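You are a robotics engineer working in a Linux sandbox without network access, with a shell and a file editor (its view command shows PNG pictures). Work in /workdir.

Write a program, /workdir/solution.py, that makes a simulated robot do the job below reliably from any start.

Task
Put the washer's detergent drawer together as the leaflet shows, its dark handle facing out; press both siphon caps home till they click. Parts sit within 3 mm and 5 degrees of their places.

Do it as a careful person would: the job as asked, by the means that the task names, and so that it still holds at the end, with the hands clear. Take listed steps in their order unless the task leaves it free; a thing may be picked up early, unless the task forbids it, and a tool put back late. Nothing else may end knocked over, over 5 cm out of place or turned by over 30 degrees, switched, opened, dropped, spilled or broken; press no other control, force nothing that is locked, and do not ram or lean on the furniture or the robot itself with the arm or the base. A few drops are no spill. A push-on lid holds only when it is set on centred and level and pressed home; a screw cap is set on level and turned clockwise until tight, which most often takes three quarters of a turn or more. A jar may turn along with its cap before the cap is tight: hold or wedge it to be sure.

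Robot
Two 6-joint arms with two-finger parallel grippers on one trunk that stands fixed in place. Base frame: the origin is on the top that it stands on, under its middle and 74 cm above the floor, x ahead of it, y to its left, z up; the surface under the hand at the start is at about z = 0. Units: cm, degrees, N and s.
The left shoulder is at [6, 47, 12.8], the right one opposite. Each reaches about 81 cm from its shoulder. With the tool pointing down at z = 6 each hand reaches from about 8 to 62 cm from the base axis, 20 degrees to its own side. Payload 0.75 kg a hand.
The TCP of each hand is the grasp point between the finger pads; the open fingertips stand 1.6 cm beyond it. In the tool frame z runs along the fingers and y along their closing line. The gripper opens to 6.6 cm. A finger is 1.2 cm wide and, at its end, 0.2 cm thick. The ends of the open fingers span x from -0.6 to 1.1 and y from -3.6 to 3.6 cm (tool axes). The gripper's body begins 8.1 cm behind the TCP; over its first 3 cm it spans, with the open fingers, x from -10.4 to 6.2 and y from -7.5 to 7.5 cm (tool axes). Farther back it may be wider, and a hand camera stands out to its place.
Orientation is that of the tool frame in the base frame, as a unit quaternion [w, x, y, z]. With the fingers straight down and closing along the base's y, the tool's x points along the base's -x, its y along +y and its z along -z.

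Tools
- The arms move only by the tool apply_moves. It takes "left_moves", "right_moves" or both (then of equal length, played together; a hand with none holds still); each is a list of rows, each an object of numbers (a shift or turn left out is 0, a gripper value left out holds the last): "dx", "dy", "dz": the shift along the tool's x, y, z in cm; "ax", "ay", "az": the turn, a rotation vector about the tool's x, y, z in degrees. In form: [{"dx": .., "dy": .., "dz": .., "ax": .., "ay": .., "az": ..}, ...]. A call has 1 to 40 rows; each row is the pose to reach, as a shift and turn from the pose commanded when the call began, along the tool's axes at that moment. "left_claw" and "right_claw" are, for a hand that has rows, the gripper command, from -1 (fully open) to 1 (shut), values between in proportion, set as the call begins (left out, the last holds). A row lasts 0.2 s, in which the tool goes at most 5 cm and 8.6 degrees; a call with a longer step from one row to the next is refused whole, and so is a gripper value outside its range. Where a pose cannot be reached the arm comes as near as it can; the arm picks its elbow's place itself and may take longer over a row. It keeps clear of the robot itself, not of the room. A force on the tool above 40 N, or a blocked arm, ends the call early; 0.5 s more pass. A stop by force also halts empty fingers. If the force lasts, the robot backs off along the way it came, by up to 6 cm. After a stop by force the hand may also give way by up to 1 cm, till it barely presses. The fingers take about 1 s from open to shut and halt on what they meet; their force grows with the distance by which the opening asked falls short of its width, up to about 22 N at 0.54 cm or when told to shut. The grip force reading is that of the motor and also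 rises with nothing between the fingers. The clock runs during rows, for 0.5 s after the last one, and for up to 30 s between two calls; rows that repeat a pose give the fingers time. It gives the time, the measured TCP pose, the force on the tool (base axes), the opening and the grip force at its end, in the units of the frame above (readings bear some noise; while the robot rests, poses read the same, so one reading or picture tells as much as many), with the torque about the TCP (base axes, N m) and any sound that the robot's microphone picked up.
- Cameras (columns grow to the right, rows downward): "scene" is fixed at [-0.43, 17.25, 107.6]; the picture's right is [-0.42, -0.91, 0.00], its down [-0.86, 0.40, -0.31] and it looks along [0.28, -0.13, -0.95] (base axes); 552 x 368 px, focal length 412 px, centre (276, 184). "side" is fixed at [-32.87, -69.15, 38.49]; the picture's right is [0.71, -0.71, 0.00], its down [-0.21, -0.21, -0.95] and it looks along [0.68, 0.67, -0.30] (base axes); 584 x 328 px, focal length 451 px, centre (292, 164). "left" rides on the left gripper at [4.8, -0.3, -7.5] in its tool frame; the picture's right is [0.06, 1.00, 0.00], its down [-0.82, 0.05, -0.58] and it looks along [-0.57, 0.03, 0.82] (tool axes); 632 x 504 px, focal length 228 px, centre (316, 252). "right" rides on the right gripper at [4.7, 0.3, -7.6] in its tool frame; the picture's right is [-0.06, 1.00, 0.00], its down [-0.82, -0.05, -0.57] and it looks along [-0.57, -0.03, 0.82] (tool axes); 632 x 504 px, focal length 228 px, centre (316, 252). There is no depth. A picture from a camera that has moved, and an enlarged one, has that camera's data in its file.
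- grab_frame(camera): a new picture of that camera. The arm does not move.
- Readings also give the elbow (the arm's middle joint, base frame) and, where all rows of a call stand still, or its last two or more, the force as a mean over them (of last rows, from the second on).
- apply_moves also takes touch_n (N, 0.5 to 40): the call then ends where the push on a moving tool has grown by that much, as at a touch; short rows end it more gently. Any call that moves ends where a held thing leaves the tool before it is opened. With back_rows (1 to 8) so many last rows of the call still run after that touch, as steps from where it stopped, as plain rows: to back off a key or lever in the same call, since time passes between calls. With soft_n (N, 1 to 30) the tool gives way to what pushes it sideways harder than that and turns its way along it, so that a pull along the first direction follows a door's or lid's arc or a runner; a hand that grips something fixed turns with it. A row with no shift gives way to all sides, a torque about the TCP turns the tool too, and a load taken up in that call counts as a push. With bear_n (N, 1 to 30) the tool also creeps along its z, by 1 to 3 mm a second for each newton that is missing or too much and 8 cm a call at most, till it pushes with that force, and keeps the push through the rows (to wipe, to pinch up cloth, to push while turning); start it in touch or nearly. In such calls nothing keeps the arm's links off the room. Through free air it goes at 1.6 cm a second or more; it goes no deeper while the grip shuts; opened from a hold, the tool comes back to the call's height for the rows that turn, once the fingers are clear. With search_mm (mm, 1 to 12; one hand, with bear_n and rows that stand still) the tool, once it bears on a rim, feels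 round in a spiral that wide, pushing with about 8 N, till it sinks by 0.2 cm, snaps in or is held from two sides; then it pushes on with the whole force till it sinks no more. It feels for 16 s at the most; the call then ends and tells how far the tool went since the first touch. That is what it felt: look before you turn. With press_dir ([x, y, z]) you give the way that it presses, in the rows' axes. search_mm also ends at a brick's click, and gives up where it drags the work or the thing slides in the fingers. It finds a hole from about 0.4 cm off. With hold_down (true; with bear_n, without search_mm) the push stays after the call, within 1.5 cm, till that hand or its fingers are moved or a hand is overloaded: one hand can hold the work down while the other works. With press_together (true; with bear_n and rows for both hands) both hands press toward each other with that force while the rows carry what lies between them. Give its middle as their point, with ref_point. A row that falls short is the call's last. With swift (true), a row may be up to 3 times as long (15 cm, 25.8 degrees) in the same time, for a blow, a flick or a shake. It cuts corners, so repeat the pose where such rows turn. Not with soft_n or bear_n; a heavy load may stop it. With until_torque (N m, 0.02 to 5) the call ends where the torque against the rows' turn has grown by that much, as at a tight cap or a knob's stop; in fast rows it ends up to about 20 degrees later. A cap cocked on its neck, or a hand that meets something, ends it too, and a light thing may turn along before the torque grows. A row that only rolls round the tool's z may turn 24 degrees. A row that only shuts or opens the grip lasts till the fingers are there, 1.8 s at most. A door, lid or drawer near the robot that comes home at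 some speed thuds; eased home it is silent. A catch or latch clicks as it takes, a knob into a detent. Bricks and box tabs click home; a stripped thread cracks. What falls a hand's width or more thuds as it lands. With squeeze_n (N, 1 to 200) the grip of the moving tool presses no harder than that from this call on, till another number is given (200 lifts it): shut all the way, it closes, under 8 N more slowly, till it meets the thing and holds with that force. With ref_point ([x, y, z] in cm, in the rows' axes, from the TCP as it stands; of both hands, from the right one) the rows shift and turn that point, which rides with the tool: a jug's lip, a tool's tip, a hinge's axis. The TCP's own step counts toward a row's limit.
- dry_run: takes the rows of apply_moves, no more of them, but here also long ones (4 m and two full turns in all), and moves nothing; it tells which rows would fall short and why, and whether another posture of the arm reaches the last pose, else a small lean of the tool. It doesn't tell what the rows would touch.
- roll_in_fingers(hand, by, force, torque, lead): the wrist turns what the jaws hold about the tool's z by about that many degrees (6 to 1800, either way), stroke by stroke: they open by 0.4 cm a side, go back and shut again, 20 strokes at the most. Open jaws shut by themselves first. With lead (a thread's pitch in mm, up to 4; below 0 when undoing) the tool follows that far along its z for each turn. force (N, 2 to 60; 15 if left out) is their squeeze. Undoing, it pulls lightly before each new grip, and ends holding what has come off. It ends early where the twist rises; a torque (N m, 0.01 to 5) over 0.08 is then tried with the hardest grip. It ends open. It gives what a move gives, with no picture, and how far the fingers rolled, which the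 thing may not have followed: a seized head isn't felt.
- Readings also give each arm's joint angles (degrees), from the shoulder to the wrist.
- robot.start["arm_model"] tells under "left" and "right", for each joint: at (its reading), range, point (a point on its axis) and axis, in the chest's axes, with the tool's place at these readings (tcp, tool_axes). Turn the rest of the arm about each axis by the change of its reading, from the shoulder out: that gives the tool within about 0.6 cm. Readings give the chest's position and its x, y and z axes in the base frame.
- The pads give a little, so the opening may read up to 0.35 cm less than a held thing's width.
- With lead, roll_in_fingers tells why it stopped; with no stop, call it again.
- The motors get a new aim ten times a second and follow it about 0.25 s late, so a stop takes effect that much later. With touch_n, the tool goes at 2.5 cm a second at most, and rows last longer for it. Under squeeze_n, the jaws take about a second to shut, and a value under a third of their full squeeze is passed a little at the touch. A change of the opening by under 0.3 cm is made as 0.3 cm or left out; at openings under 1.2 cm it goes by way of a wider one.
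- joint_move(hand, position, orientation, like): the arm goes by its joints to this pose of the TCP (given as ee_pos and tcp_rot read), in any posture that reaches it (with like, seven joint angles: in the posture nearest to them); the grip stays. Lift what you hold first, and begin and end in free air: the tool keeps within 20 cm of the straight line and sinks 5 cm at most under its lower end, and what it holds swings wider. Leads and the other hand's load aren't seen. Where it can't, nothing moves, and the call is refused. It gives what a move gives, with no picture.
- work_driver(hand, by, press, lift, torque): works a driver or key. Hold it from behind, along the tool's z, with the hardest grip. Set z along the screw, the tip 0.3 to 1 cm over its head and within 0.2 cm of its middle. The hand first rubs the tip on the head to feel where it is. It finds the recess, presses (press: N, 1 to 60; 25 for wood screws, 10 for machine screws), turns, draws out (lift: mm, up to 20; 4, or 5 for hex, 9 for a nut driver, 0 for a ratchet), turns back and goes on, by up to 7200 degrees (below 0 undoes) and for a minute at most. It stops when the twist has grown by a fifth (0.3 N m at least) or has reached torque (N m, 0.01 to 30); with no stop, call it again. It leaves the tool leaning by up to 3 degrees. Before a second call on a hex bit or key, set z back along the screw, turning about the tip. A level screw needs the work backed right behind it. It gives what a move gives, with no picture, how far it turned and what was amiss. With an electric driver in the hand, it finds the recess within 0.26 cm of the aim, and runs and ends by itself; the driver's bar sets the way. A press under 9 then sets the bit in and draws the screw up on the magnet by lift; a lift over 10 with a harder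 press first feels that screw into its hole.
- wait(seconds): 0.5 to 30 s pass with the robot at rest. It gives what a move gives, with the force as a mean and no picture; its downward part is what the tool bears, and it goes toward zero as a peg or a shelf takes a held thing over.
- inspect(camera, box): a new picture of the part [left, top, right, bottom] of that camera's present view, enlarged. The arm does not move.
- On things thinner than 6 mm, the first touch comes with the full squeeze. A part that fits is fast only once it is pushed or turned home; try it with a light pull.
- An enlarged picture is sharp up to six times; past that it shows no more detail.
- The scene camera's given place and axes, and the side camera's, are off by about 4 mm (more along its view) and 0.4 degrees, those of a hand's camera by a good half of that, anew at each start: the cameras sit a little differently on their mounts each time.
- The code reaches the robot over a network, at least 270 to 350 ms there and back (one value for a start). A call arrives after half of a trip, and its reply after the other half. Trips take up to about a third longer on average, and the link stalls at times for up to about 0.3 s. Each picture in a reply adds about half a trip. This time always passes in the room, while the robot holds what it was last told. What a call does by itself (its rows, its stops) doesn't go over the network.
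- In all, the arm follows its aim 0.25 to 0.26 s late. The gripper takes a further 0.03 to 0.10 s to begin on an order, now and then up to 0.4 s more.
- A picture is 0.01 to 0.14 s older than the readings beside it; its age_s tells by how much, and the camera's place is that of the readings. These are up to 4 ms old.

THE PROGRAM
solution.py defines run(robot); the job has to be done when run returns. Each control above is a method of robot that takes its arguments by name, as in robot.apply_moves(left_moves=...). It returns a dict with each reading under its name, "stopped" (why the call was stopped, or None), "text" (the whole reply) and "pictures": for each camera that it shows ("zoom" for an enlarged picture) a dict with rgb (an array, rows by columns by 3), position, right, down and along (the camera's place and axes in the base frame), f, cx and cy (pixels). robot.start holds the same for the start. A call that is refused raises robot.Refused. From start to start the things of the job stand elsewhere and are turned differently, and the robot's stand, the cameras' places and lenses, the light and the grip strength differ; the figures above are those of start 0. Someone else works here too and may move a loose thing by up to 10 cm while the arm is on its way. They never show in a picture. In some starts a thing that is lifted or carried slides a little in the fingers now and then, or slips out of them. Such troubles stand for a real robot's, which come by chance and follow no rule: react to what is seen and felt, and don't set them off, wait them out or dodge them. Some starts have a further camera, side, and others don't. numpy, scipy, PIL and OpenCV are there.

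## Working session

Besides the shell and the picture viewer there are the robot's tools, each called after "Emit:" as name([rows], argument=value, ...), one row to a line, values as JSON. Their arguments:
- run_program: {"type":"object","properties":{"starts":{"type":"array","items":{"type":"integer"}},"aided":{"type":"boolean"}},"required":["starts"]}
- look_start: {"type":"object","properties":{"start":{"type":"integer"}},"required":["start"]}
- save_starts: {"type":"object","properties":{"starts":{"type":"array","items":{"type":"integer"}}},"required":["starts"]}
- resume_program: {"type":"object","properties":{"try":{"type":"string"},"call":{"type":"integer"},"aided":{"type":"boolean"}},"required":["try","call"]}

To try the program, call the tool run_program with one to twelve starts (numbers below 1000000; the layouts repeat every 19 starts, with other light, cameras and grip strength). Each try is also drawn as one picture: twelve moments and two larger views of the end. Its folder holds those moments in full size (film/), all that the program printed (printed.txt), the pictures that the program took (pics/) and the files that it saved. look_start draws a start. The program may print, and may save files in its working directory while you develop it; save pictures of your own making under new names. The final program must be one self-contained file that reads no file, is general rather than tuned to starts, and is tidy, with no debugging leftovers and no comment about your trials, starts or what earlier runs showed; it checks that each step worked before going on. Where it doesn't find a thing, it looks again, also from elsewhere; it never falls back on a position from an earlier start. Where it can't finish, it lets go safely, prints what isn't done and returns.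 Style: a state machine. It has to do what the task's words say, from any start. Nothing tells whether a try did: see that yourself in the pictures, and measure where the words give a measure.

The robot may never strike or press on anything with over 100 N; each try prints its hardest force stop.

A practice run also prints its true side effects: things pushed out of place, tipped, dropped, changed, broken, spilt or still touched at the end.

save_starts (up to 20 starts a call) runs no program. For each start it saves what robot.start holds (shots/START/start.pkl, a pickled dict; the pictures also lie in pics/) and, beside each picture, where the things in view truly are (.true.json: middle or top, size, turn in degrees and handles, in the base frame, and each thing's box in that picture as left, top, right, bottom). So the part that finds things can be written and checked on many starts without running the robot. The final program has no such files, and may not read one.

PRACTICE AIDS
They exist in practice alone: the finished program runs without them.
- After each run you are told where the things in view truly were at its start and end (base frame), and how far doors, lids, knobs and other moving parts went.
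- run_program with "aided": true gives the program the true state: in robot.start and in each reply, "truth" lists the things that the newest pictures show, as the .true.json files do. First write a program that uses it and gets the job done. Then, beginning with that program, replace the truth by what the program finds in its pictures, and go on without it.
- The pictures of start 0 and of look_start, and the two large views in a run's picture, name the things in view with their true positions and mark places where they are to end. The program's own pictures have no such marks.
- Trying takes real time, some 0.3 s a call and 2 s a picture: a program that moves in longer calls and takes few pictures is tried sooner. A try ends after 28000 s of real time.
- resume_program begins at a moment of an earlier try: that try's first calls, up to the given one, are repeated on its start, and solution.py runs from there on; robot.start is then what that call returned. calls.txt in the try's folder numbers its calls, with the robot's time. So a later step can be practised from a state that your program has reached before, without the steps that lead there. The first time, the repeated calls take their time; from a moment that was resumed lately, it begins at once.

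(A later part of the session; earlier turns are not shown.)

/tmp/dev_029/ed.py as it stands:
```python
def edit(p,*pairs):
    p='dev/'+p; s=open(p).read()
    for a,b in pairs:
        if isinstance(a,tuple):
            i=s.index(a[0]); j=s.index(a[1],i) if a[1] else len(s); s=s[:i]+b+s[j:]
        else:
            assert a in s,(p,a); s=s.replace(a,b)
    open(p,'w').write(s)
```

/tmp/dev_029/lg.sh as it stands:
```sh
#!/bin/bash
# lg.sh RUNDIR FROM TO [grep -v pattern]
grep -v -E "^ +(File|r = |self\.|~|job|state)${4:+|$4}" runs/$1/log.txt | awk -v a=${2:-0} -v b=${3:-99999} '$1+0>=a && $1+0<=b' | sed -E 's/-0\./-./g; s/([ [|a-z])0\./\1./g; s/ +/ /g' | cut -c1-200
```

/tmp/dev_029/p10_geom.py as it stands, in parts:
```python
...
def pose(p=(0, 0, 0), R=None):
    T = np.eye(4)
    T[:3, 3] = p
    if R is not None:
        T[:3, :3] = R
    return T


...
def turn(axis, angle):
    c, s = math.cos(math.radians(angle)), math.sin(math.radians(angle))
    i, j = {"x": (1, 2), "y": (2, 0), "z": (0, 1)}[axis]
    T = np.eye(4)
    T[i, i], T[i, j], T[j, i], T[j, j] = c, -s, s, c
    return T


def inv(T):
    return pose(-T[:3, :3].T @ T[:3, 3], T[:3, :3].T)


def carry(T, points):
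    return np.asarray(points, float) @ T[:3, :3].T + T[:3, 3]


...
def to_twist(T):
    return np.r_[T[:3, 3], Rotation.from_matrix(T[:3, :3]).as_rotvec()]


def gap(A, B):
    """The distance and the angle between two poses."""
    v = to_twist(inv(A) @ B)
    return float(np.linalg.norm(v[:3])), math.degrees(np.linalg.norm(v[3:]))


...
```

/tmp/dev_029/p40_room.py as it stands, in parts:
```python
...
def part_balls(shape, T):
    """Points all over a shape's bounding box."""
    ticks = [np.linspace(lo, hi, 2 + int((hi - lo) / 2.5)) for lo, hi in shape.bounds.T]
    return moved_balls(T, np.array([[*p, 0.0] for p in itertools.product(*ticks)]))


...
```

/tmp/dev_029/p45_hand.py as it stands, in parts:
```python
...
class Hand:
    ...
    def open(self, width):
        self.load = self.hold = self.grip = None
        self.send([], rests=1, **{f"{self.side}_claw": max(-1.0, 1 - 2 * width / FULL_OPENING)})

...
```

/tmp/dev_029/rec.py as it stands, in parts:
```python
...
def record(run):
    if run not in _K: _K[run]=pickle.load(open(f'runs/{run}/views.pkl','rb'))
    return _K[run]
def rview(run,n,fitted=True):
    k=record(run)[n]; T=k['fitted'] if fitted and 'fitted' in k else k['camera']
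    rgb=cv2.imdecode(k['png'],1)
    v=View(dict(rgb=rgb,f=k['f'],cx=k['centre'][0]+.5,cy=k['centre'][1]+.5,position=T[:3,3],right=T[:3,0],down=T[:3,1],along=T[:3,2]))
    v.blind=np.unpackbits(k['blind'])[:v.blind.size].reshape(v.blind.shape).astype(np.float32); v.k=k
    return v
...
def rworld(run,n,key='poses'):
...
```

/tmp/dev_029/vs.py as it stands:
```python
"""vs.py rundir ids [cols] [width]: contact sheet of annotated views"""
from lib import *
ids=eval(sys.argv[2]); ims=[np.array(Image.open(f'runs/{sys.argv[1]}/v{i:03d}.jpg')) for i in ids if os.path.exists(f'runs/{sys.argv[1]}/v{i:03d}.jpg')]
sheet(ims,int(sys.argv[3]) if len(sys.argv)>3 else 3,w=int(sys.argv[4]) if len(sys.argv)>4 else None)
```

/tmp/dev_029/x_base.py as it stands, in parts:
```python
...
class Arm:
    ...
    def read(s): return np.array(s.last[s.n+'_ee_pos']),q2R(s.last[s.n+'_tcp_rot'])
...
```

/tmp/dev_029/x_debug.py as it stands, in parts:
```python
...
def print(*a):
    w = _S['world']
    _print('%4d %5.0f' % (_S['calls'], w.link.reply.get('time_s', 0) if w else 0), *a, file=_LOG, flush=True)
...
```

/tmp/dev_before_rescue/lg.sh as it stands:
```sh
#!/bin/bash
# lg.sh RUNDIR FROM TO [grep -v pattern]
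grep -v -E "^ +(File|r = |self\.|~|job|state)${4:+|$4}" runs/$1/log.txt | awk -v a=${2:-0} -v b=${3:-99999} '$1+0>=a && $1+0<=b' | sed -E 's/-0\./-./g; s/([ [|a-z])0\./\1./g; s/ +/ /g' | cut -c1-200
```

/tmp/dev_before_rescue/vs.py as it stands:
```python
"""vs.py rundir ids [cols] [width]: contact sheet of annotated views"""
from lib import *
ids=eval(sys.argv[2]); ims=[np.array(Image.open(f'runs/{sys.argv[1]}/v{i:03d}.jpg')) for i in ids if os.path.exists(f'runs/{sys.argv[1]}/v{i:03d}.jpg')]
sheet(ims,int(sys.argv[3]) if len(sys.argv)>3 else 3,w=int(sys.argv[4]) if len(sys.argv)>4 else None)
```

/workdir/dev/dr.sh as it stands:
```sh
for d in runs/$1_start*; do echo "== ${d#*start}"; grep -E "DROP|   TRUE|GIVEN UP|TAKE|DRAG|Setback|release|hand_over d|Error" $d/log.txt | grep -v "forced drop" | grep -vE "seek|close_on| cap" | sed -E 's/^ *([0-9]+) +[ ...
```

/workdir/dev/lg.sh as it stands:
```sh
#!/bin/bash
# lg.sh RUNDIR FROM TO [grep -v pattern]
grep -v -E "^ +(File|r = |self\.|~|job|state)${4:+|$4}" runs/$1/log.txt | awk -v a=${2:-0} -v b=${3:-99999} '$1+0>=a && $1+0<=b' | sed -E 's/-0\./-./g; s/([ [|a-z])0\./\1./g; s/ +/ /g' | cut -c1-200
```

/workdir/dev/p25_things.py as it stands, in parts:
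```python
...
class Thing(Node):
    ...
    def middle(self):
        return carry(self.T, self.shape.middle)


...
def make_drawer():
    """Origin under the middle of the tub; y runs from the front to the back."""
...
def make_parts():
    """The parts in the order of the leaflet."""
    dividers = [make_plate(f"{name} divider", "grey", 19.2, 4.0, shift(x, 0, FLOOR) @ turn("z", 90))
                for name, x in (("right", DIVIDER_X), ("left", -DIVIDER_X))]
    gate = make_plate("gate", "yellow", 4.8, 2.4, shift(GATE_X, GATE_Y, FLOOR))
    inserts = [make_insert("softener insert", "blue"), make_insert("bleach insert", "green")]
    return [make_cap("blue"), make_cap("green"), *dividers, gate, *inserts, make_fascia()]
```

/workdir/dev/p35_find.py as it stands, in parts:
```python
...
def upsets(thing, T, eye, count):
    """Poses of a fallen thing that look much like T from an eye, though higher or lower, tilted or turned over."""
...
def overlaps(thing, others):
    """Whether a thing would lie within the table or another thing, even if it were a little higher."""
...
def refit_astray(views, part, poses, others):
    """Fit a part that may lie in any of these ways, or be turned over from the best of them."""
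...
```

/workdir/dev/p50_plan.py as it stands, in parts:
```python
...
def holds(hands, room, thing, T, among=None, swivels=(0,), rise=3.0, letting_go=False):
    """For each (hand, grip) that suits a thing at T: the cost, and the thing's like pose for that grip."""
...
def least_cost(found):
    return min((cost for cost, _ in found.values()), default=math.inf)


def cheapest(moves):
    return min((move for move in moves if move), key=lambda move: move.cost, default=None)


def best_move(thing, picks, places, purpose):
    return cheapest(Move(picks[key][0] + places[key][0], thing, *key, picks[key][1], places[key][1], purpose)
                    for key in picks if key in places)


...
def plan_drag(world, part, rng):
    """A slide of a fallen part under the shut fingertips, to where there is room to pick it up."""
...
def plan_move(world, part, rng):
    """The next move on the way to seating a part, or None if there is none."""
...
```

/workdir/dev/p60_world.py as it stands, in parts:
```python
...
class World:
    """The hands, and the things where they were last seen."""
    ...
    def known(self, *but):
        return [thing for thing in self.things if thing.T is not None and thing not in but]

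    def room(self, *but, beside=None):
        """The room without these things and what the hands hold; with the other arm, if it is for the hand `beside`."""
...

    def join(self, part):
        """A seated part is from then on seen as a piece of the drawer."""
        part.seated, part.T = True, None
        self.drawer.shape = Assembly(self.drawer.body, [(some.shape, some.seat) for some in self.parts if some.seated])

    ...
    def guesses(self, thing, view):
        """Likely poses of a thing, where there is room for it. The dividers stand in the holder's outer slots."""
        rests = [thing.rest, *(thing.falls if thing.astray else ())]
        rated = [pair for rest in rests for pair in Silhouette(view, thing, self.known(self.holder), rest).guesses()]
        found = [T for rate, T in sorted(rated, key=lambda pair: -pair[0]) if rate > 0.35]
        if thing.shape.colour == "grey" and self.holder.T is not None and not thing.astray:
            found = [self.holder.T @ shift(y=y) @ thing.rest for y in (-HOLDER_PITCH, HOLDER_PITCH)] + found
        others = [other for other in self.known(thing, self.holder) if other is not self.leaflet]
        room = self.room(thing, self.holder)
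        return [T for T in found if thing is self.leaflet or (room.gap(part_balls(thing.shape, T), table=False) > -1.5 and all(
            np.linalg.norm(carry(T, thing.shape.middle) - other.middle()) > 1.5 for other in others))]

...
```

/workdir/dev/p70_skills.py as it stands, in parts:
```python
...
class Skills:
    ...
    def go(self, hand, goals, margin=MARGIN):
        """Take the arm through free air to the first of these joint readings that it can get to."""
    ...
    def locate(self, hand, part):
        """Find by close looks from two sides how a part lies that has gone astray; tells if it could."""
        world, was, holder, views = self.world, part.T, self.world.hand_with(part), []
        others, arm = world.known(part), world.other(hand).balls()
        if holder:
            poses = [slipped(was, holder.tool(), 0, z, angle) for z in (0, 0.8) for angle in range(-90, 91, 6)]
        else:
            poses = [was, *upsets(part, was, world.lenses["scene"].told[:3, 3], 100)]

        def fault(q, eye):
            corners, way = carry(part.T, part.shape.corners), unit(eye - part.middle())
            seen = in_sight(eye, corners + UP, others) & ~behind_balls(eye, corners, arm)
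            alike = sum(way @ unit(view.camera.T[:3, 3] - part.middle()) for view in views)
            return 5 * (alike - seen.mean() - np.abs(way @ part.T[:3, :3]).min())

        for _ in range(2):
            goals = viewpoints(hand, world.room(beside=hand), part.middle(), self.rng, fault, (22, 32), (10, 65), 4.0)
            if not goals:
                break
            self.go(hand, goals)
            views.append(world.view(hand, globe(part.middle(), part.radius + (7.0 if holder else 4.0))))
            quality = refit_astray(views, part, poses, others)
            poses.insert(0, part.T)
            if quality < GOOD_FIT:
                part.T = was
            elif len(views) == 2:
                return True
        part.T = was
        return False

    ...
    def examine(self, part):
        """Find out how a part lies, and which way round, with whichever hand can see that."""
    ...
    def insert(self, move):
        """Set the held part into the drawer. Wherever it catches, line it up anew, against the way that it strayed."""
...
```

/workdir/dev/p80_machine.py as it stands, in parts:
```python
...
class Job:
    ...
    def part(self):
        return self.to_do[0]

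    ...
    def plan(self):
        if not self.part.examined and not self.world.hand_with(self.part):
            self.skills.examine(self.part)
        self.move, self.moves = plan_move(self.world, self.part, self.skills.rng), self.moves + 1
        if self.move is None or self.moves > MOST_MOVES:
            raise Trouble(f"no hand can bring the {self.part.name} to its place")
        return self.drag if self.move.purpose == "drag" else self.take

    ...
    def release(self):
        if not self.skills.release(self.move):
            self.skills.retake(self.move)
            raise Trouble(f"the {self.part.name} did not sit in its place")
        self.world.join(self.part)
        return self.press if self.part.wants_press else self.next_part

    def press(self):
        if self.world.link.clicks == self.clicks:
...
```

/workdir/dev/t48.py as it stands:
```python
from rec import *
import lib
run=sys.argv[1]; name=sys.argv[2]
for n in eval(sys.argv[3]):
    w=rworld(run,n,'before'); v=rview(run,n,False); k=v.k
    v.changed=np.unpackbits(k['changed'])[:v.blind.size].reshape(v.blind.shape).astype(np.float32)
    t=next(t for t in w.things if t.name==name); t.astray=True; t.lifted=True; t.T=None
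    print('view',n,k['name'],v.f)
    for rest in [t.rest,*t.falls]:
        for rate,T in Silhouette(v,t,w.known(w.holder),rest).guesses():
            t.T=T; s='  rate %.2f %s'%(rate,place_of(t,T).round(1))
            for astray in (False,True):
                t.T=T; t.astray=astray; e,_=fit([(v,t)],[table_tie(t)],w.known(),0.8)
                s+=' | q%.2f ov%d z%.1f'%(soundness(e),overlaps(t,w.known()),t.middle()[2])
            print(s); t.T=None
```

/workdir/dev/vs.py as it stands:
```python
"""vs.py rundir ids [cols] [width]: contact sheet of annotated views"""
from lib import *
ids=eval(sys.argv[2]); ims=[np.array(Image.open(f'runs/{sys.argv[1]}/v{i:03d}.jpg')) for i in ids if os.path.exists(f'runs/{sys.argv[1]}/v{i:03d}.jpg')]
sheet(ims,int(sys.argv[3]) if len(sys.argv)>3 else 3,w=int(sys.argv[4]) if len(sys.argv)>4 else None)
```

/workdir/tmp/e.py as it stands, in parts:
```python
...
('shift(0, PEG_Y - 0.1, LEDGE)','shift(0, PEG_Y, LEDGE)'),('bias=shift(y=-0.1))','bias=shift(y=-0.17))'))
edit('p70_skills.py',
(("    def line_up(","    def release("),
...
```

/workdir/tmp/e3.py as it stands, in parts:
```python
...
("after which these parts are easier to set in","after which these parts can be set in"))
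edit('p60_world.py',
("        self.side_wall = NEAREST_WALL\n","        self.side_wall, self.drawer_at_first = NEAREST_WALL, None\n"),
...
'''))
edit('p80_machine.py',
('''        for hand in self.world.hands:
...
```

```bash
cd /workdir; bash dev/dr.sh 032 | sed -E 's/T \[[^;]*z\[0.8, 6.6\] \[/T [/g' | cut -c1-1500
```

```text
== 113
; 63 park fascia right; 76 DROP fascia low 7.9; T [32.2, -29.1, 3.0] y-38.0 t0 z[0.0, 6.0]; 147 REL True x2; 257 seat divider left; 270 DROP divider low 11.2; T [20.9, 11.5, 2.7] y-98.0 t24 z[0.0, 5.4] [11.0, 16.6, 3.7] y-114.0 t8 z[0.8, 6.6]; 287 seat divider left; 330 REL True; 337 shove drawer right; 356 seat divider left; 368 DROP divider low 11.0; T [23.4, 3.1, 3.3] y-90.0 t0 z[0.4, 6.2] [14.2, 11.2, 2.1] y-78.0 t44 z[-0.1, 4.3]; 396 !no hand; 416 !cannot see how the divider has fallen. x3; 450 GIVEN UP divider; 458 seat gate left; 471 DROP gate low 10.0; T [30.0, 16.2, 0.2] y98.0 t90 z[0.0, 0.3]; 497 DRAG drag gate left x2; 553 HO gate left; 564 !left arm was stopped: stopped in row 1 (left hand): the force on the tool passed; 587 DRAG drag gate left

== 12
; 123 REL True x2; 203 seat divider left; 214 DROP divider low 7.2; T [27.8, 16.9, 3.7] y-86.0 t0 z[0.8, 6.6]; 222 seat divider left; 263 REL True; 270 seat divider left; 283 DROP divider low 10.2; T [36.4, 14.1, 1.7] y-83.0 t56 z[-0.1, 3.5] [34.4, 0.1, 3.3] y-94.0 t0 z[0.4, 6.2]; 304 HO divider left; 321 HO divider right; 332 hand_over done ; 338 shove drawer left; 393 REL True; 399 seat gate left; 415 DROP gate low 9.3; T [33.3, 12.5, 0.2] y92.0 t90 z[0.0, 0.3]; 439 DRAG drag gate left x7; 572 HO gate left; 593 HO gate right; 604 hand_over done ; 650 REL True; 657 seat insert right; 668 DROP insert low 7.7; T [47.4, -23.2, 2.9] y-108.0 t0 z[0.0, 5.8]; 676 seat insert right; 728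 REL True

== 17
; 101 REL True x2; 174 seat divider left; 185 DROP divider low 7.6; T [34.3, 11.2, 0.2] y-87.0 t90 z[0.0, 0.3]; 204 DRAG drag divider left x6; 320 HO divider left; 339 HO divider right; 351 hand_over done ; 386 REL True; 393 seat divider left; 406 DROP divider low 11.3; T [35.4, 12.4, 3.1] y-89.0 t96 z[-0.2, 6.4] [31.8, 2.1, 3.3] y-89.0 t0 z[0.4, 6.2]; 420 HO divider left; 439 HO divider right; 450 hand_over done ; 485 REL True; 492 seat gate left; 507 DROP gate low 10.5; T [30.4, 11.1, 0.2] y153.0 t90 z[0.0, 0.3]; 522 DRAG drag gate left x5; 626 !cannot see how the gate has fallen.; 634 DRAG drag gate left x6; 742 !no hand

== 18
; 65 park fascia right; 77 DROP fascia low 6.9; T [16.3, -28.2, 3.0] y-85.0 t0 z[0.0, 6.0]; 91 park fascia right; 175 REL True x2; 276 seat divider left; 289 DROP divider low 9.5; T [16.6, 20.3, 3.0] y-114.0 t41 z[0.7, 5.3] [10.9, 16.3, 3.7] y-113.0 t0 z[0.8, 6.6]; 315 !cannot see how the divider has fallen. x4; 362 GIVEN UP divider; 367 !no hand x5; 379 GIVEN UP divider; 384 seat gate left; 397 DROP gate low 7.7; T [21.1, 13.9, 0.2] y-49.0 t90 z[0.0, 0.3]; 423 !cannot see how the gate has fallen. x2; 453 !no hand; 472 !cannot see how the gate has fallen.; 472 GIVEN UP gate; 477 seat insert right; 488 DROP insert low 7.7; T [27.0, -20.2, 2.9] y-71.0 t0 z[0.0, 5.8]; 496 seat insert right; 541 REL True; 548 seat insert right; 560 DROP insert low 13.1; T [35.1, -25.1, 2.9] y143.0 t0 z[0.0, 5.8]; 568 seat insert right; 624 REL True; 633 seat fascia right; 678 REL True

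== 2
; 131 REL True x2; 230 seat divider left; 244 DROP divider low 7.2; T [19.8, 0.0, 3.3] y-94.0 t0 z[0.4, 6.2]; 266 HO divider right; 272 !divider is not where it was.; 282 seat divider right; 287 !divider is not where it was.; 306 HO divider left; 318 !fingers have not closed on the divider.; 329 HO divider right; 345 !drawer is not where it was.; 345 GIVEN UP divider; 355 seat divider left; 368 DROP divider low 12.2; T [12.3, 23.8, 3.3] y-65.0 t30 z[0.7, 6.0] [19.6, 0.2, 3.3] y-94.0 t0 z[0.4, 6.2]; 392 !cannot see how the divider has fallen.; 399 !no hand x3; 410 GIVEN UP divider; 428 !cannot see how the gate has fallen. x3; 469 !no hand; 490 !cannot see how the gate has fallen.; 490 GIVEN UP gate; 496 park insert right; 508 DROP insert low 3.6; T [10.0, -16.2, 2.9] y-85.0 t0 z[0.0, 5.8]; 518 park insert right; 541 seat insert left; 595 REL True; 605 park insert right; 619 DROP insert low 3.5; T [23.4, -21.1, 2.9] y118.0 t0 z[0.0, 5.8]; 628 park insert right; 650 seat insert left; 699 REL True; 709 shove drawer right x2; 766 seat fascia right; 780 DROP fascia low 8.5; T [9.8, -21.3, 1.1] y-50.0 t90 z[0.0, 2.2]; 803 HO fascia right; 822 !fascia is not to be seen.

== 5
; 122 REL True x2; 216 seat divider left; 228 DROP divider low 9.8; T [38.5, 15.3, 0.5] y-91.0 t81 z[-0.1, 1.1]; 250 !cannot see how the divider has fallen. x4; 303 GIVEN UP divider; 308 seat divider left; 323 DROP divider low 8.2; T [37.8, 6.0, 3.3] y-95.0 t0 z[0.4, 6.2] [38.5, 15.3, 0.5] y-91.0 t81 z[-0.1, 1.1]; 342 !no hand x4; 379 GIVEN UP divider; 386 seat gate left; 401 DROP gate low 7.8; T [34.8, 9.0, 0.6] y171.0 t90 z[0.4, 0.7]; 426 !cannot see how the gate has fallen. x2; 451 DRAG drag gate left; 455 !gate is not where it was.; 476 !cannot see how the gate has fallen.; 476 GIVEN UP gate; 482 seat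 insert right; 485 !insert is not where it was.; 492 seat insert right; 504 DROP insert low 8.9; T [33.3, 1.8, 3.7] y-86.0 t9 z[0.4, 7.0]; 518 seat insert right; 570 REL True; 578 seat insert right; 590 DROP insert low 8.8; T [33.7, -1.1, 4.4] y-118.0 t57 z[0.3, 8.4]; 606 seat insert left; 658 REL True; 669 seat fascia right; 682 DROP fascia low 11.5; T [21.8, -8.2, 1.1] y-89.0 t90 z[0.0, 2.2]; 702 HO fascia right; 744 !hands find no place to pass on the fascia.

== 7
; 102 REL True x2; 180 seat divider left; 192 DROP divider low 7.2; T [27.2, 29.0, 0.2] y-106.0 t90 z[0.0, 0.3] [26.3, 14.9, 3.7] y-107.0 t0 z[0.8, 6.6]; 210 HO divider left; 224 !left arm was stopped: stopped in row 4 (left hand): the force on the tool passed; 237 HO divider left; 274 HO divider right; 287 hand_over done ; 323 REL True; 330 seat divider left; 344 DROP divider low 9.2; T [27.9, -5.1, 3.3] y77.0 t0 z[0.4, 6.2] [28.9, 2.6, 4.0] y-121.0 t59 z[0.2, 7.8]; 364 HO divider left; 384 !hands find no place to pass on the divider. x4; 395 GIVEN UP divider; 409 seat gate left; 423 DROP gate low 7.8; T [33.8, 10.9, 0.2] y57.0 t90 z[0.0, 0.3]; 449 !cannot see how the gate has fallen.; 457 DRAG drag gate left; 477 HO gate left; 500 HO gate right; 512 hand_over done ; 550 REL True; 557 park insert right; 570 DROP insert low 6.5; T [7.4, -10.0, 2.9] y-37.0 t0 z[0.0, 5.8]; 579 park insert right; 603 seat insert right; 653 REL True; 660 seat insert right; 673 DROP insert low 15.3; T [38.0, -27.2, 2.9] y99.0 t0 z[0.0, 5.8]; 681 seat insert right; 731 REL True; 740 shove drawer right; 758 park fascia right; 769 DROP fascia low 3.5; T [21.9, -24.4, 3.0] y-110.0 t0 z[0.0, 6.0]

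== 9
; 104 REL True x2; 175 seat divider left; 189 DROP divider low 8.8; T [25.0, 11.7, 0.5] y-89.0 t81 z[-0.1, 1.1]; 204 !no hand x4; 235 GIVEN UP divider; 242 seat divider left; 255 DROP divider low 9.0; T [22.5, 3.2, 5.3] y-78.0 t13 z[0.3, 10.3] [25.0, 11.7, 0.5] y-89.0 t81 z[-0.1, 1.1]; 274 HO divider right; 283 !fingers have not closed on the divider.; 295 HO divider left; 302 !divider is not where it was.; 314 HO divider right; 324 !fingers have not closed on the divider.; 343 HO divider left; 360 !drawer is not where it was.; 360 GIVEN UP divider; 371 seat gate left; 383 DROP gate low 6.4; T [23.5, 10.8, 0.7] y-89.0 t90 z[0.2, 1.2]; 400 DRAG drag gate left; 441 !cannot see how the gate has fallen. x4; 489 GIVEN UP gate; 495 seat insert right; 509 DROP insert low 7.4; T [44.4, -13.3, 2.9] y-84.0 t0 z[0.0, 5.8]; 524 seat insert right; 575 REL True; 583 seat insert right; 596 DROP insert low 10.9; T [32.5, -15.6, 2.7] y-163.0 t90 z[0.0, 5.4]; 614 park insert right; 619 !insert is not where it was.; 631 park insert right; 650 !right hand does not get to its aim. x2; 706 DRAG drag insert right; 733 HO insert right; 750 !hands find no place to pass on the insert.; 750 GIVEN UP insert; 768 shove drawer left; 773 !drawer is not where it was.; 779 shove drawer right; 793 !right hand does not get to its aim.
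```

```bash
cd /workdir && bash dev/lg.sh 032_start18 396 430 | cut -c1-140; bash dev/lg.sh 032_start2 244 290 | cut -c1-140;  bash dev/lg.sh 032_start17 200 320 | grep -E "DRAG|drag|locate" | sed -E 's/\[[-0-9., ]+\] y[-0-9.]+ t0 z\[.8, 6.6\]//' | cut -c1-140 | head -14
```

```text
 397 960 DROP gate at .15 [13.5 14.1 10.8] low 7.7
 398 960 TRUE [21.1, 13.9, .2] y-49.0 t90 z[.0, .3]
 398 960 !! insert forced drop 
 398 960 Setback: forced drop.
 400 963 get_clear left None 
 403 969 confirm drawer True [24.2 -3.3 89.7] 149:s dr.99
 405 969 confirm gate False None 151:s 
 406 969 confirm gate False None 152:s 
 407 969 confirm gate False None 153:s 
 408 969 confirm gate True [21.9 12.9 -. .2 -1. -.1] 154:s ga.27
 408 969 seek gate True astray=True TRUE [21.1, 13.9, .2] y-49.0 t90 z[.0, .3] 
 414 995 locate gate False [21.92 12.91 -.01 .16 -.98 -.06] q.17 155:l ga.02 | 156:l ga.11
 421 1028 locate gate False [21.92 12.91 -.01 .16 -.98 -.06] q.28 157:r ga.27 | 158:r ga.09
 423 1044 !! examine cannot see how the gate has fallen 
 423 1044 Setback: cannot see how the gate has fallen.
 425 1044 confirm drawer True [24.2 -3.3 89.7] 160:s dr.99
 426 1044 confirm gate False [21.9 12.9 -. .2 -1. -.1] 161:s ga.26
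 428 1044 confirm gate False None 163:s 
 429 1044 confirm gate False None 164:s 
 430 1044 confirm gate False None 165:s 
 244 535 at [.02 .03 7.06|-.0 -.1 .1] [ 1. -2. 2.]
 244 535 DROP right divider at 1.00 [19. .7 10.2] low 7.2
 245 535 TRUE [10.5, 26.4, 3.7] y-63.0 t0 z[.8, 6.6] [19.8, .0, 3.3] y-94.0 t0 z[.4, 6.2]
 245 535 !! insert forced drop 
 245 535 Setback: forced drop.
 246 537 at [.02 .04 6.98|-.0 -.1 .1] [-1. 1. 1.]
 247 538 get_clear left None 
 251 546 confirm drawer True [ 19.2 3.4 -94. ] 83:s dr.83
 253 546 confirm right divider False None 85:s 
 254 546 confirm right divider True [17.8 -4.8 5.9 .1 -. -1. ] 86:s ri.78
 254 546 seek right divider True astray=True TRUE [10.5, 26.4, 3.7] y-63.0 t0 z[.8, 6.6] [19.8, .0, 3.3] y-94.0 t0 z[.4, 6.2] 
 259 572 locate right divider False [17.8 -4.79 5.91 .14 -.02 -.99] q.52 87:r ri.28 | 88:r ri.06
 266 601 locate right divider True [17.79 -5.91 2.6 .11 -.57 -.81] q.63 89:l ri.53 | 90:l ri.55
 266 601 examine right divider [17.8 -5.9 2.6 .1 -.6 -.8] 
 266 601 TAKE hand over right divider right cost 5.1 lean 21>21
 272 622 !! look the right divider is not where it was 91:r ri.16
 272 622 Setback: the right divider is not where it was.
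 273 624 get_clear right None 
 277 631 confirm drawer True [ 19.2 3.4 -94. ] 93:s dr.82
 278 631 confirm right divider True [17. -4.7 8.2 -. . 1. ] 94:s ri.75
 282 646 locate right divider True [19.07 -5.36 3.8 .01 . 1. ] q.75 95:r ri.78 | 96:r ri.71
 282 646 examine right divider [19.1 -5.4 3.8 . . 1. ] 
 282 646 TAKE seat right divider right cost .6 lean 13>12
 285 655 look right divider [18.8 -4.2 3.9 -. -. 1. ] drift [.05 -.03 .03|.0 .0 .0] 97:r ri.53
 287 658 !! look the right divider is not where it was 98:r ri.52
 287 658 Setback: the right divider is not where it was.
 289 663 get_clear right None 
 204 452 locate right divider True [34.64 10.82 .01 . 1. -.05] q.93 78:l ri.94 | 79:l ri.93
 204 452 DRAG drag right divider left cost 9.8 lean 0>0 by [1.75 3.5 . ] TRUE  [34.3, 11.2, .2] y-87.0 t90 z[.0, .3]
 213 478 drag TRUE  [35.8, 14.0, .2] y-87.0 t90 z[.0, .3] 
 224 506 locate right divider True [36.13 13.48 -.16 . 1. -.02] q.71 84:l ri.88 | 85:l ri.58
 224 506 DRAG drag right divider left cost 9.4 lean 0>0 by [-2.07 .44 . ] TRUE  [35.8, 14.0, .2] y-87.0 t90 z[.0, .3]
 233 536 drag TRUE  [34.2, 14.1, .2] y-87.0 t90 z[.0, .3] 
 244 564 locate right divider True [34.56 13.62 -.01 . 1. -.04] q.58 90:l ri.91 | 91:l ri.42
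 244 564 DRAG drag right divider left cost 9.7 lean 0>0 by [-3.73 .2 . ] TRUE  [34.2, 14.1, .2] y-87.0 t90 z[.0, .3]
 253 598 drag TRUE  [31.0, 14.0, .2] y-87.0 t90 z[.0, .3] 
 263 624 locate right divider True [31.44 13.55 .05 .01 1. -.04] q.67 96:l ri.88 | 97:l ri.51
 263 624 DRAG drag right divider left cost -.9 lean 0>0 by [-2.83 -.13 . ] TRUE  [31.0, 14.0, .2] y-87.0 t90 z[.0, .3]
 272 654 drag TRUE  [28.6, 13.4, .2] y-87.0 t90 z[.0, .3] 
 282 680 locate right divider True [28.94 12.94 -.04 .01 1. -.04] q.62 102:l ri.81 | 103:l ri.49
 282 680 DRAG drag right divider left cost 9.5 lean 0>0 by [1.81 1.1 . ] TRUE  [28.6, 13.4, .2] y-87.0 t90 z[.0, .3]
```

```bash
cd /workdir && cat dev/p50_plan.py | sed -n '95,294p'
```

```text
        cost += weight * strain(hand, room, place, opening, least)
        if cost == math.inf:
            break
    return cost


def swivelled(thing, T, angle):
    middle = carry(T, thing.shape.middle)
    return pose(middle) @ turn("z", angle) @ pose(-middle) @ T


def holds(hands, room, thing, T, among=None, swivels=(0,), rise=3.0, letting_go=False):
    """For each (hand, grip) that suits a thing at T: the cost, and the thing's like pose for that grip."""
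    swivels = [angle for angle in swivels
               if angle == 0 or room.gap(part_balls(thing.shape, swivelled(thing, T, angle)), table=False) > 0.3]
    likes = [(abs(angle) / 10, swivelled(thing, T, angle) @ twin) for angle in swivels for twin in thing.twins]
    room, found, slope = room.plus(thing.shape, T), {}, 0.8 if thing.astray else 0.3
    for hand, grip in itertools.product(hands, thing.grips) if among is None else among:
        opening = grip.loose if letting_go else grip.wide
        costs = [extra + grip_strain(hand, room, like @ grip.T, opening, rise, slope) for extra, like in likes]
        if min(costs) < math.inf:
            found[hand, grip] = min(costs), likes[int(np.argmin(costs))][1]
    return found


def seat_holds(hands, room, part, drawer_pose, among=None):
    """The holds with which a part can be set into the drawer."""
    seat = shift(z=part.let_go) @ drawer_pose @ part.seat
    found = holds(hands, room, part, seat, among, rise=part.hurdles[0] + 1.5 - part.let_go, letting_go=True)
    return {key: (cost, shift(z=-part.let_go) @ T) for key, (cost, T) in found.items()}


def least_cost(found):
    return min((cost for cost, _ in found.values()), default=math.inf)


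def cheapest(moves):
    return min((move for move in moves if move), key=lambda move: move.cost, default=None)


def best_move(thing, picks, places, purpose):
    return cheapest(Move(picks[key][0] + places[key][0], thing, *key, picks[key][1], places[key][1], purpose)
                    for key in picks if key in places)


def plan_parking(hands, room, part, picks, seats, rng, keep_off=None):
    """A move of a part to a free spot from which it can go on into its seat, if `seats` has any."""
    moves, is_odd = [], any(grip in part.odd_grips for _, grip in picks)
    rests = part.falls if is_odd else [part.rest if part.stands else np.eye(4)]
    for rest in itertools.islice(itertools.cycle(rests), 2000):
        place = shift(rng.uniform(12, 52), rng.uniform(-38, 38)) @ turn("z", rng.uniform(0, 360)) @ rest
        balls = part_balls(part.shape, place)
        if room.gap(balls, table=False) < 3.0 or (keep_off is not None and ball_gap(balls, keep_off) < 12):
            continue
        onward = best_move(part, holds(hands, room, part, place, seats), seats, "seat")
        first = (onward or not seats) and best_move(part, picks, holds(hands, room, part, place, picks), "park")
        if first:
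            way = np.linalg.norm(place[:3, 3] - part.T[:3, 3])
            moves.append(first._replace(cost=first.cost + (onward.cost if onward else 0) + 1.5 + way / 40))
        if len(moves) == 15:
            break
    return cheapest(moves)


def pickings(world, part):
    """The holds with which a part can be taken, or the one with which it is held."""
    hand = world.hand_with(part)
    if hand:
        return {(hand, hand.hold): (0.0, part.T)}
    return holds(world.hands, world.room(part), part, part.T, swivels=(0,) if part.astray else part.swivels)


def seating_cost(world, room, drawer_pose, usable):
    """How awkward it is to set parts into the drawer, each with the holds that are usable for it."""
    cost = 0.0
    for part, among in usable.items():
        if cost < math.inf:
            cost += least_cost(seat_holds(world.hands, room.plus(world.drawer.shape, drawer_pose), part, drawer_pose, among))
    return cost


def plan_shove(world, parts, rng):
    """A slide of the drawer, short if it can be, after which these parts can be set in."""
    hands, drawer = [hand for hand in world.hands if hand.load is None], world.drawer
    room = world.room(drawer)
    picks = holds(hands, room, drawer, drawer.T, rise=0)
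    usable = {part: None if part.stands else pickings(world, part) or None for part in parts}
    floor = min(1.0, room.gap(part_balls(drawer.shape, drawer.T), table=False))
    moves = []
    for count in range(600):
        far = 1.0 if count < 300 else 2.5
        heading, distance, angle = rng.uniform(0, 360), 4.2 * far * math.sqrt(rng.random()), rng.uniform(-26, 26) * far
        step = distance * turn("z", heading)[:3, 0]
        way = [pose(t * step) @ swivelled(drawer, drawer.T, t * angle) for t in (0.33, 0.66, 1)]
        if any(room.gap(part_balls(drawer.shape, T), table=False) < floor for T in way):
            continue
        moved, turned = gap(world.drawer_at_first @ pose(drawer.shape.middle), way[-1] @ pose(drawer.shape.middle))
        cost = abs(angle) / 15 + 10 * ramp(max(moved / 5, turned / 30), 0.85, 1.2) + seating_cost(world, room, way[-1], usable)
        move = cost < math.inf and best_move(drawer, picks, holds(hands, room, drawer, way[-1], picks, rise=0), "shove")
        if move:
            moves.append(move._replace(cost=0.5 * move.cost + cost))
        if len(moves) == 15 or (moves and count == 299):
            break
    return cheapest(moves)


def takeovers(taker, part, tool, width, seats):
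    """The (cost, grip, twin) with which a hand can take a part from a tool that holds it across a width, best first."""
    def swept(T, opening):
        return np.concatenate([moved_balls(stood_off(T, distance), tool_balls(opening)) for distance in (0, 2, 4)])

    giver, found = swept(tool, width), []
    for grip, twin in itertools.product(part.grips, part.twins):
        free = ball_gap(giver, swept(twin @ grip.T, grip.wide))
        if free > 0.5:
            found.append((seats.get((taker, grip), [8.0])[0] + 3 * ramp(free, 2.5, 0.5), grip, twin))
    return sorted(found, key=lambda item: item[0])


def plan_rescue(world, part, seats):
    """A move that picks up a fallen part by an odd grip, for the other hand to take it over."""
    picks = holds(world.hands, world.room(part), part, part.T, itertools.product(world.hands, part.odd_grips))
    return cheapest(Move(cost + onward + abs(grip.T[0, 3]) / 3, part, hand, grip, T, T, "hand over")
                    for (hand, grip), (cost, T) in picks.items()
                    for onward, *_ in takeovers(world.other(hand), part, grip.T, grip.width, seats)[:1])


def plan_meeting(world, giver, places):
    """A move by which the other hand takes over a held part in the air; its `end` is the best of these places."""
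    part, taker, room = giver.load, world.other(giver), world.room()
    options = takeovers(taker, part, giver.grip, giver.hold.width, seat_holds([taker], room, part, world.drawer.T))[:8]
    moves = []
    for T in places:
        tool = T @ giver.grip
        cost = strain(giver, room, tool, FULL_OPENING, 2.0)
        if cost == math.inf or room.gap(part_balls(part.shape, T)) < 3:
            continue
        cost += strain(giver, room, stood_off(tool), FULL_OPENING, 2.0) + tool[2, 2]
        beside = Room(room.groups, arm_balls(giver.calibration.links(giver.calibration.readings_for(tool)), 0)[FINGER_BALLS:])
        for onward, grip, twin in options:
            aim = T @ twin @ grip.T
            more = sum(strain(taker, beside, place, grip.wide, 0.5) for place in (aim, stood_off(aim))) + aim[2, 2]
            if cost + more < math.inf:
                moves.append(Move(cost + more + onward, part, taker, grip, T @ twin, T, "hand over"))
        if len(moves) > 150:
            break
    return cheapest(moves)


def plan_drag(world, part, rng):
    """A slide of a fallen part under the shut fingertips, to where there is room to pick it up."""
    hands, room, core, moves = world.hands, world.room(part), carry(part.T, part.core), []
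    ray = carry(inv(part.T), np.array([core + 10 * UP, core]))
    top = core + (10.5 - 10 * min(1.0, part.shape.hit(ray[0], ray[1:])[0])) * UP
    grips = [grip for yaw in (0, 45, 90, 135) for grip in top_grips(inv(part.T) @ pose(top) @ turn("z", yaw), 0.0, play=0.0)]
    picks = holds(hands, room, part, part.T, itertools.product(hands, grips), rise=0)
    floor = min(0.3, room.gap(part_balls(part.shape, part.T), table=False) - 0.1)
    for _ in range(400 if picks else 0):
        step = rng.uniform(2, 15) * turn("z", rng.uniform(0, 360))[:3, 0]
        gaps = [room.gap(part_balls(part.shape, pose(t * step) @ part.T), table=False) for t in np.linspace(0.1, 1, 10)]
        if min(gaps) > floor and gaps[-1] > 1.0:
            end = pose(step) @ part.T
            move = best_move(part, picks, holds(hands, room, part, end, picks, rise=0), "drag")
            if move:
                onward = min(12, least_cost(holds(hands, room, part, end, itertools.product(hands, part.odd_grips))))
                moves.append(move._replace(cost=move.cost + onward + np.linalg.norm(step) / 5 - min(gaps[-1], 5)))
        if len(moves) == 25:
            break
    return cheapest(moves)


def plan_move(world, part, rng):
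    """The next move on the way to seating a part, or None if there is none."""
    hands, room, picks, holder = world.hands, world.room(part), pickings(world, part), world.hand_with(part)
    if holder and holder.hold not in part.grips:
        return Move(0.0, part, holder, holder.hold, part.T, part.T, "hand over")
    if picks and (not part.examined or (holder and holder.is_askew())):
        return plan_parking(hands, room, part, picks, {}, rng)
    seats = seat_holds(hands, room, part, world.drawer.T)
    best = best_move(part, picks, seats, "seat")
    if picks and seats and part.stands and not (best and best.cost < least_cost(seats) + 3.0):
        best = cheapest([best, plan_parking(hands, room, part, picks, seats, rng)])
    if part.astray:
        best = best or plan_rescue(world, part, seats) or (not holder and plan_drag(world, part, rng))
    if not picks:
        return best or plan_clearing(world, part, rng)
    to_come = [other for other in world.parts if not other.seated]
    return best or plan_shove(world, to_come, rng) or plan_shove(world, [part], rng)


def plan_clearing(world, part, rng):
    """A move of another part that keeps the hands from getting at this one."""
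    hands = world.hands
    for other in world.parts:
        if other is not part and other.stands and not other.seated and other.T is not None:
            if holds(hands, world.room(part, other), part, part.T, swivels=part.swivels):
                room, picks = world.room(other), pickings(world, other)
                seats = seat_holds(hands, room, other, world.drawer.T)
                return plan_parking(hands, room, other, picks, seats, rng, part_balls(part.shape, part.T))
    return None
```

```bash
cd /workdir && python dev/t48.py 032_start18 gate "[151]" | head -14; python dev/vs.py 032_start18 "151,154,155,157" 2 480
```

```text
view 151 scene 2797.0
  rate 0.86 [ 20.6  11.8 133.6] | q0.14 ov0 z3.7 | q0.12 ov0 z3.6
  rate 0.86 [ 20.7  11.9 -47.2] | q0.13 ov0 z3.7 | q0.11 ov0 z3.7
  rate 0.83 [ 21.1  12.7 157.9] | q0.20 ov0 z3.7 | q0.15 ov0 z3.7
  rate 0.69 [22.1 10.7 74.9] | q0.18 ov0 z3.7 | q0.13 ov0 z3.6
  rate 0.76 [ 21.9  11.8 -86.1] | q0.09 ov0 z3.7 | q0.08 ov0 z3.7
  rate 0.86 [ 21.1  12.7 -22.4] | q0.21 ov0 z3.7 | q0.15 ov0 z3.7
  rate 0.71 [ 17.5  12.3 -89.5] | q0.11 ov0 z0.1 | q0.12 ov0 z1.4
  rate 0.72 [ 25.9  14.6 111.5] | q0.12 ov0 z0.1 | q0.14 ov0 z0.7
  rate 0.71 [ 18.1  10.  -53.5] | q0.09 ov0 z0.2 | q0.09 ov1 z-0.2
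  rate 0.68 [ 22.2  17.6 170.5] | q0.10 ov0 z0.2 | q0.10 ov0 z0.5
  rate 0.69 [  20.2   16.2 -154.2] | q0.36 ov0 z0.1 | q0.43 ov1 z0.2
  rate 0.71 [ 18.2   9.9 -51.8] | q0.09 ov0 z0.2 | q0.11 ov1 z-0.5
```

View /workdir/tmp/a.png

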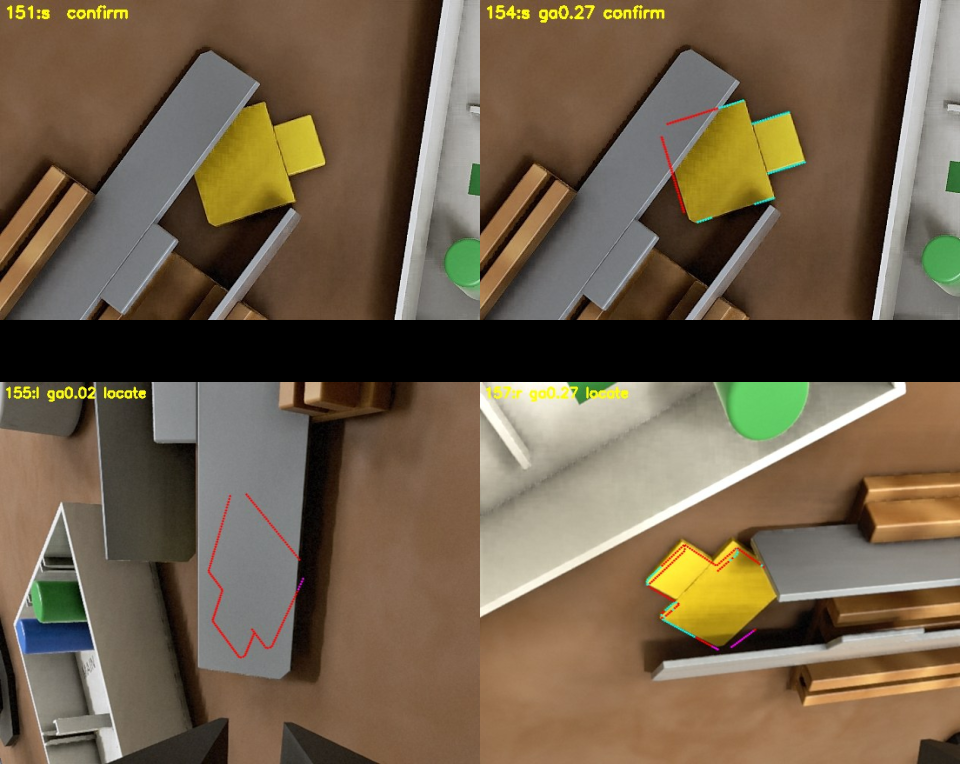

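```bash
cd /workdir && python - <<'E'
import sys; sys.path.insert(0,'dev')
from ed import edit
edit('p50_plan.py',
 (('    for _ in range(400 if picks else 0):','def plan_move('),'''    odd, freeing = list(itertools.product(hands, part.odd_grips)), 0
    for _ in range(1500 if picks else 0):
        step = rng.uniform(2, 20) * turn("z", rng.uniform(0, 360))[:3, 0]
        way = [pose(t * step) @ part.T for t in np.linspace(0.1, 1, 10)]
        if any(room.gap(part_balls(part.shape, T), table=False) < floor for T in way):
            continue
        free = room.gap(part_balls(part.shape, way[-1]), table=False)
        move = free > 1.0 and best_move(part, picks, holds(hands, room, part, way[-1], picks, rise=0), "drag")
        if move:
            onward = max(least_cost(holds(hands, room, part, T, odd)) for T in way[-2:])
            moves.append(move._replace(cost=move.cost + min(onward, 20) + np.linalg.norm(step) / 10 - min(free, 5)))
            freeing += onward < math.inf
        if freeing == 8 or len(moves) == 100:
            break
    return cheapest(moves)


'''))
edit('p60_world.py',
 ('''    def join(self, part):''','''    def sits(self, part):
        """Whether a part is in its seat, or as near as it is when it is let go."""
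        corners = part.shape.corners
        offsets = [carry(inv(self.drawer.T @ part.seat @ twin) @ part.T, corners) - corners for twin in part.twins]
        return any(np.abs(off[:, :2]).max() < 0.5 and off[:, 2].max() < part.let_go + 0.3 for off in offsets)

    def join(self, part):'''),
 ('''        if thing.shape.colour == "grey" and self.holder.T is not None and not thing.astray:
''','''        if thing.astray:
            found.append(self.drawer.T @ thing.seat)
        elif thing.shape.colour == "grey" and self.holder.T is not None:
'''))
edit('p70_skills.py',
 ('poses = [was, *upsets(part,','poses = [was, world.drawer.T @ part.seat, *upsets(part,'))
edit('p80_machine.py',
 ('''            self.skills.examine(self.part)
''','''            self.skills.examine(self.part)
            if self.part.astray and self.world.sits(self.part):
                return self.join
'''),
 ('''did not sit in its place")
        self.world.join(self.part)''','''did not sit in its place")
        return self.join

    def join(self):
        self.world.join(self.part)'''))
E
cat > dev/t51.py <<'E'
from rec import *
for run,name,n in [('032_start17','right divider',79),('032_start12','gate',None),('032_start17','gate',None),('032_start113','gate',None),('032_start7','gate',None)]:
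    if n is None:
        import re
        L=open(f'runs/{run}/log.txt').read().split('\n'); i=next(i for i,l in enumerate(L) if 'DRAG drag gate' in l)
        n=int(re.findall(r'(\d+):[lr] ga',' '.join(L[i-3:i]))[-1])
    w=rworld(run,n); p=next(t for t in w.parts if t.name==name); p.astray=p.lifted=True
    t0=time.time(); m=plan_drag(w,p,np.random.default_rng(0))
    print(run,name,p.middle().round(1),m and (round(m.cost,1),(m.end-m.start)[:3,3].round(1)),'%.0fs'%(time.time()-t0))
E
python dev/t51.py
cat > dev/t52.py <<'E'
from rec import *
for name in [p.name for p in make_parts()]:
    w=World.__new__(World); d=make_drawer(); d.T=np.eye(4); w.drawer=d; p=next(t for t in make_parts() if t.name==name); p.T=p.seat
    print(name,overlaps(p,[d]),w.sits(p),end=' | ')
run='032_start2'
w=rworld(run,96,'before'); p=w.parts[2]; p.astray=p.lifted=True
for ns in ((95,96),(89,90),(87,88)):
    vs=[rview(run,n,False) for n in ns]; was=record(run)[ns[0]]['before'][p.name]; p.T=was
    q=refit_astray(vs,p,[was,w.drawer.T@p.seat],w.known(p)); print(ns,'%.2f'%q,w.sits(p),to_twist(inv(w.drawer.T@p.seat)@p.T))
E
python dev/t52.py
```

```text
032_start17 right divider [34.6 10.8  0. ] (np.float64(17.2), array([2.1, 3.4, 0. ])) 11s
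032_start12 gate [33.6 12.9 -0.3] (np.float64(15.9), array([6.8, 5.3, 0. ])) 6s
032_start17 gate [30.8 10.5 -0. ] (np.float64(16.1), array([-9.5,  4.6,  0. ])) 4s
032_start113 gate [30.8 17.2  0. ] (np.float64(-3.1), array([3. , 8.8, 0. ])) 2s
032_start7 gate [33.6 10.  -0.1] (np.float64(17.2), array([3. , 1.4, 0. ])) 7s
blue cap True True | green cap True True | right divider False True | left divider False True | gate True True | softener insert False True | bleach insert False True | fascia False True | (95, 96) 0.80 True [-0.02  0.35 -0.17 -0.   -0.01 -0.01]
(89, 90) 0.77 True [-0.11 -0.41  0.25 -0.06  0.    0.  ]
(87, 88) 0.59 True [0.07 0.04 0.15 0.01 0.   0.  ]
```

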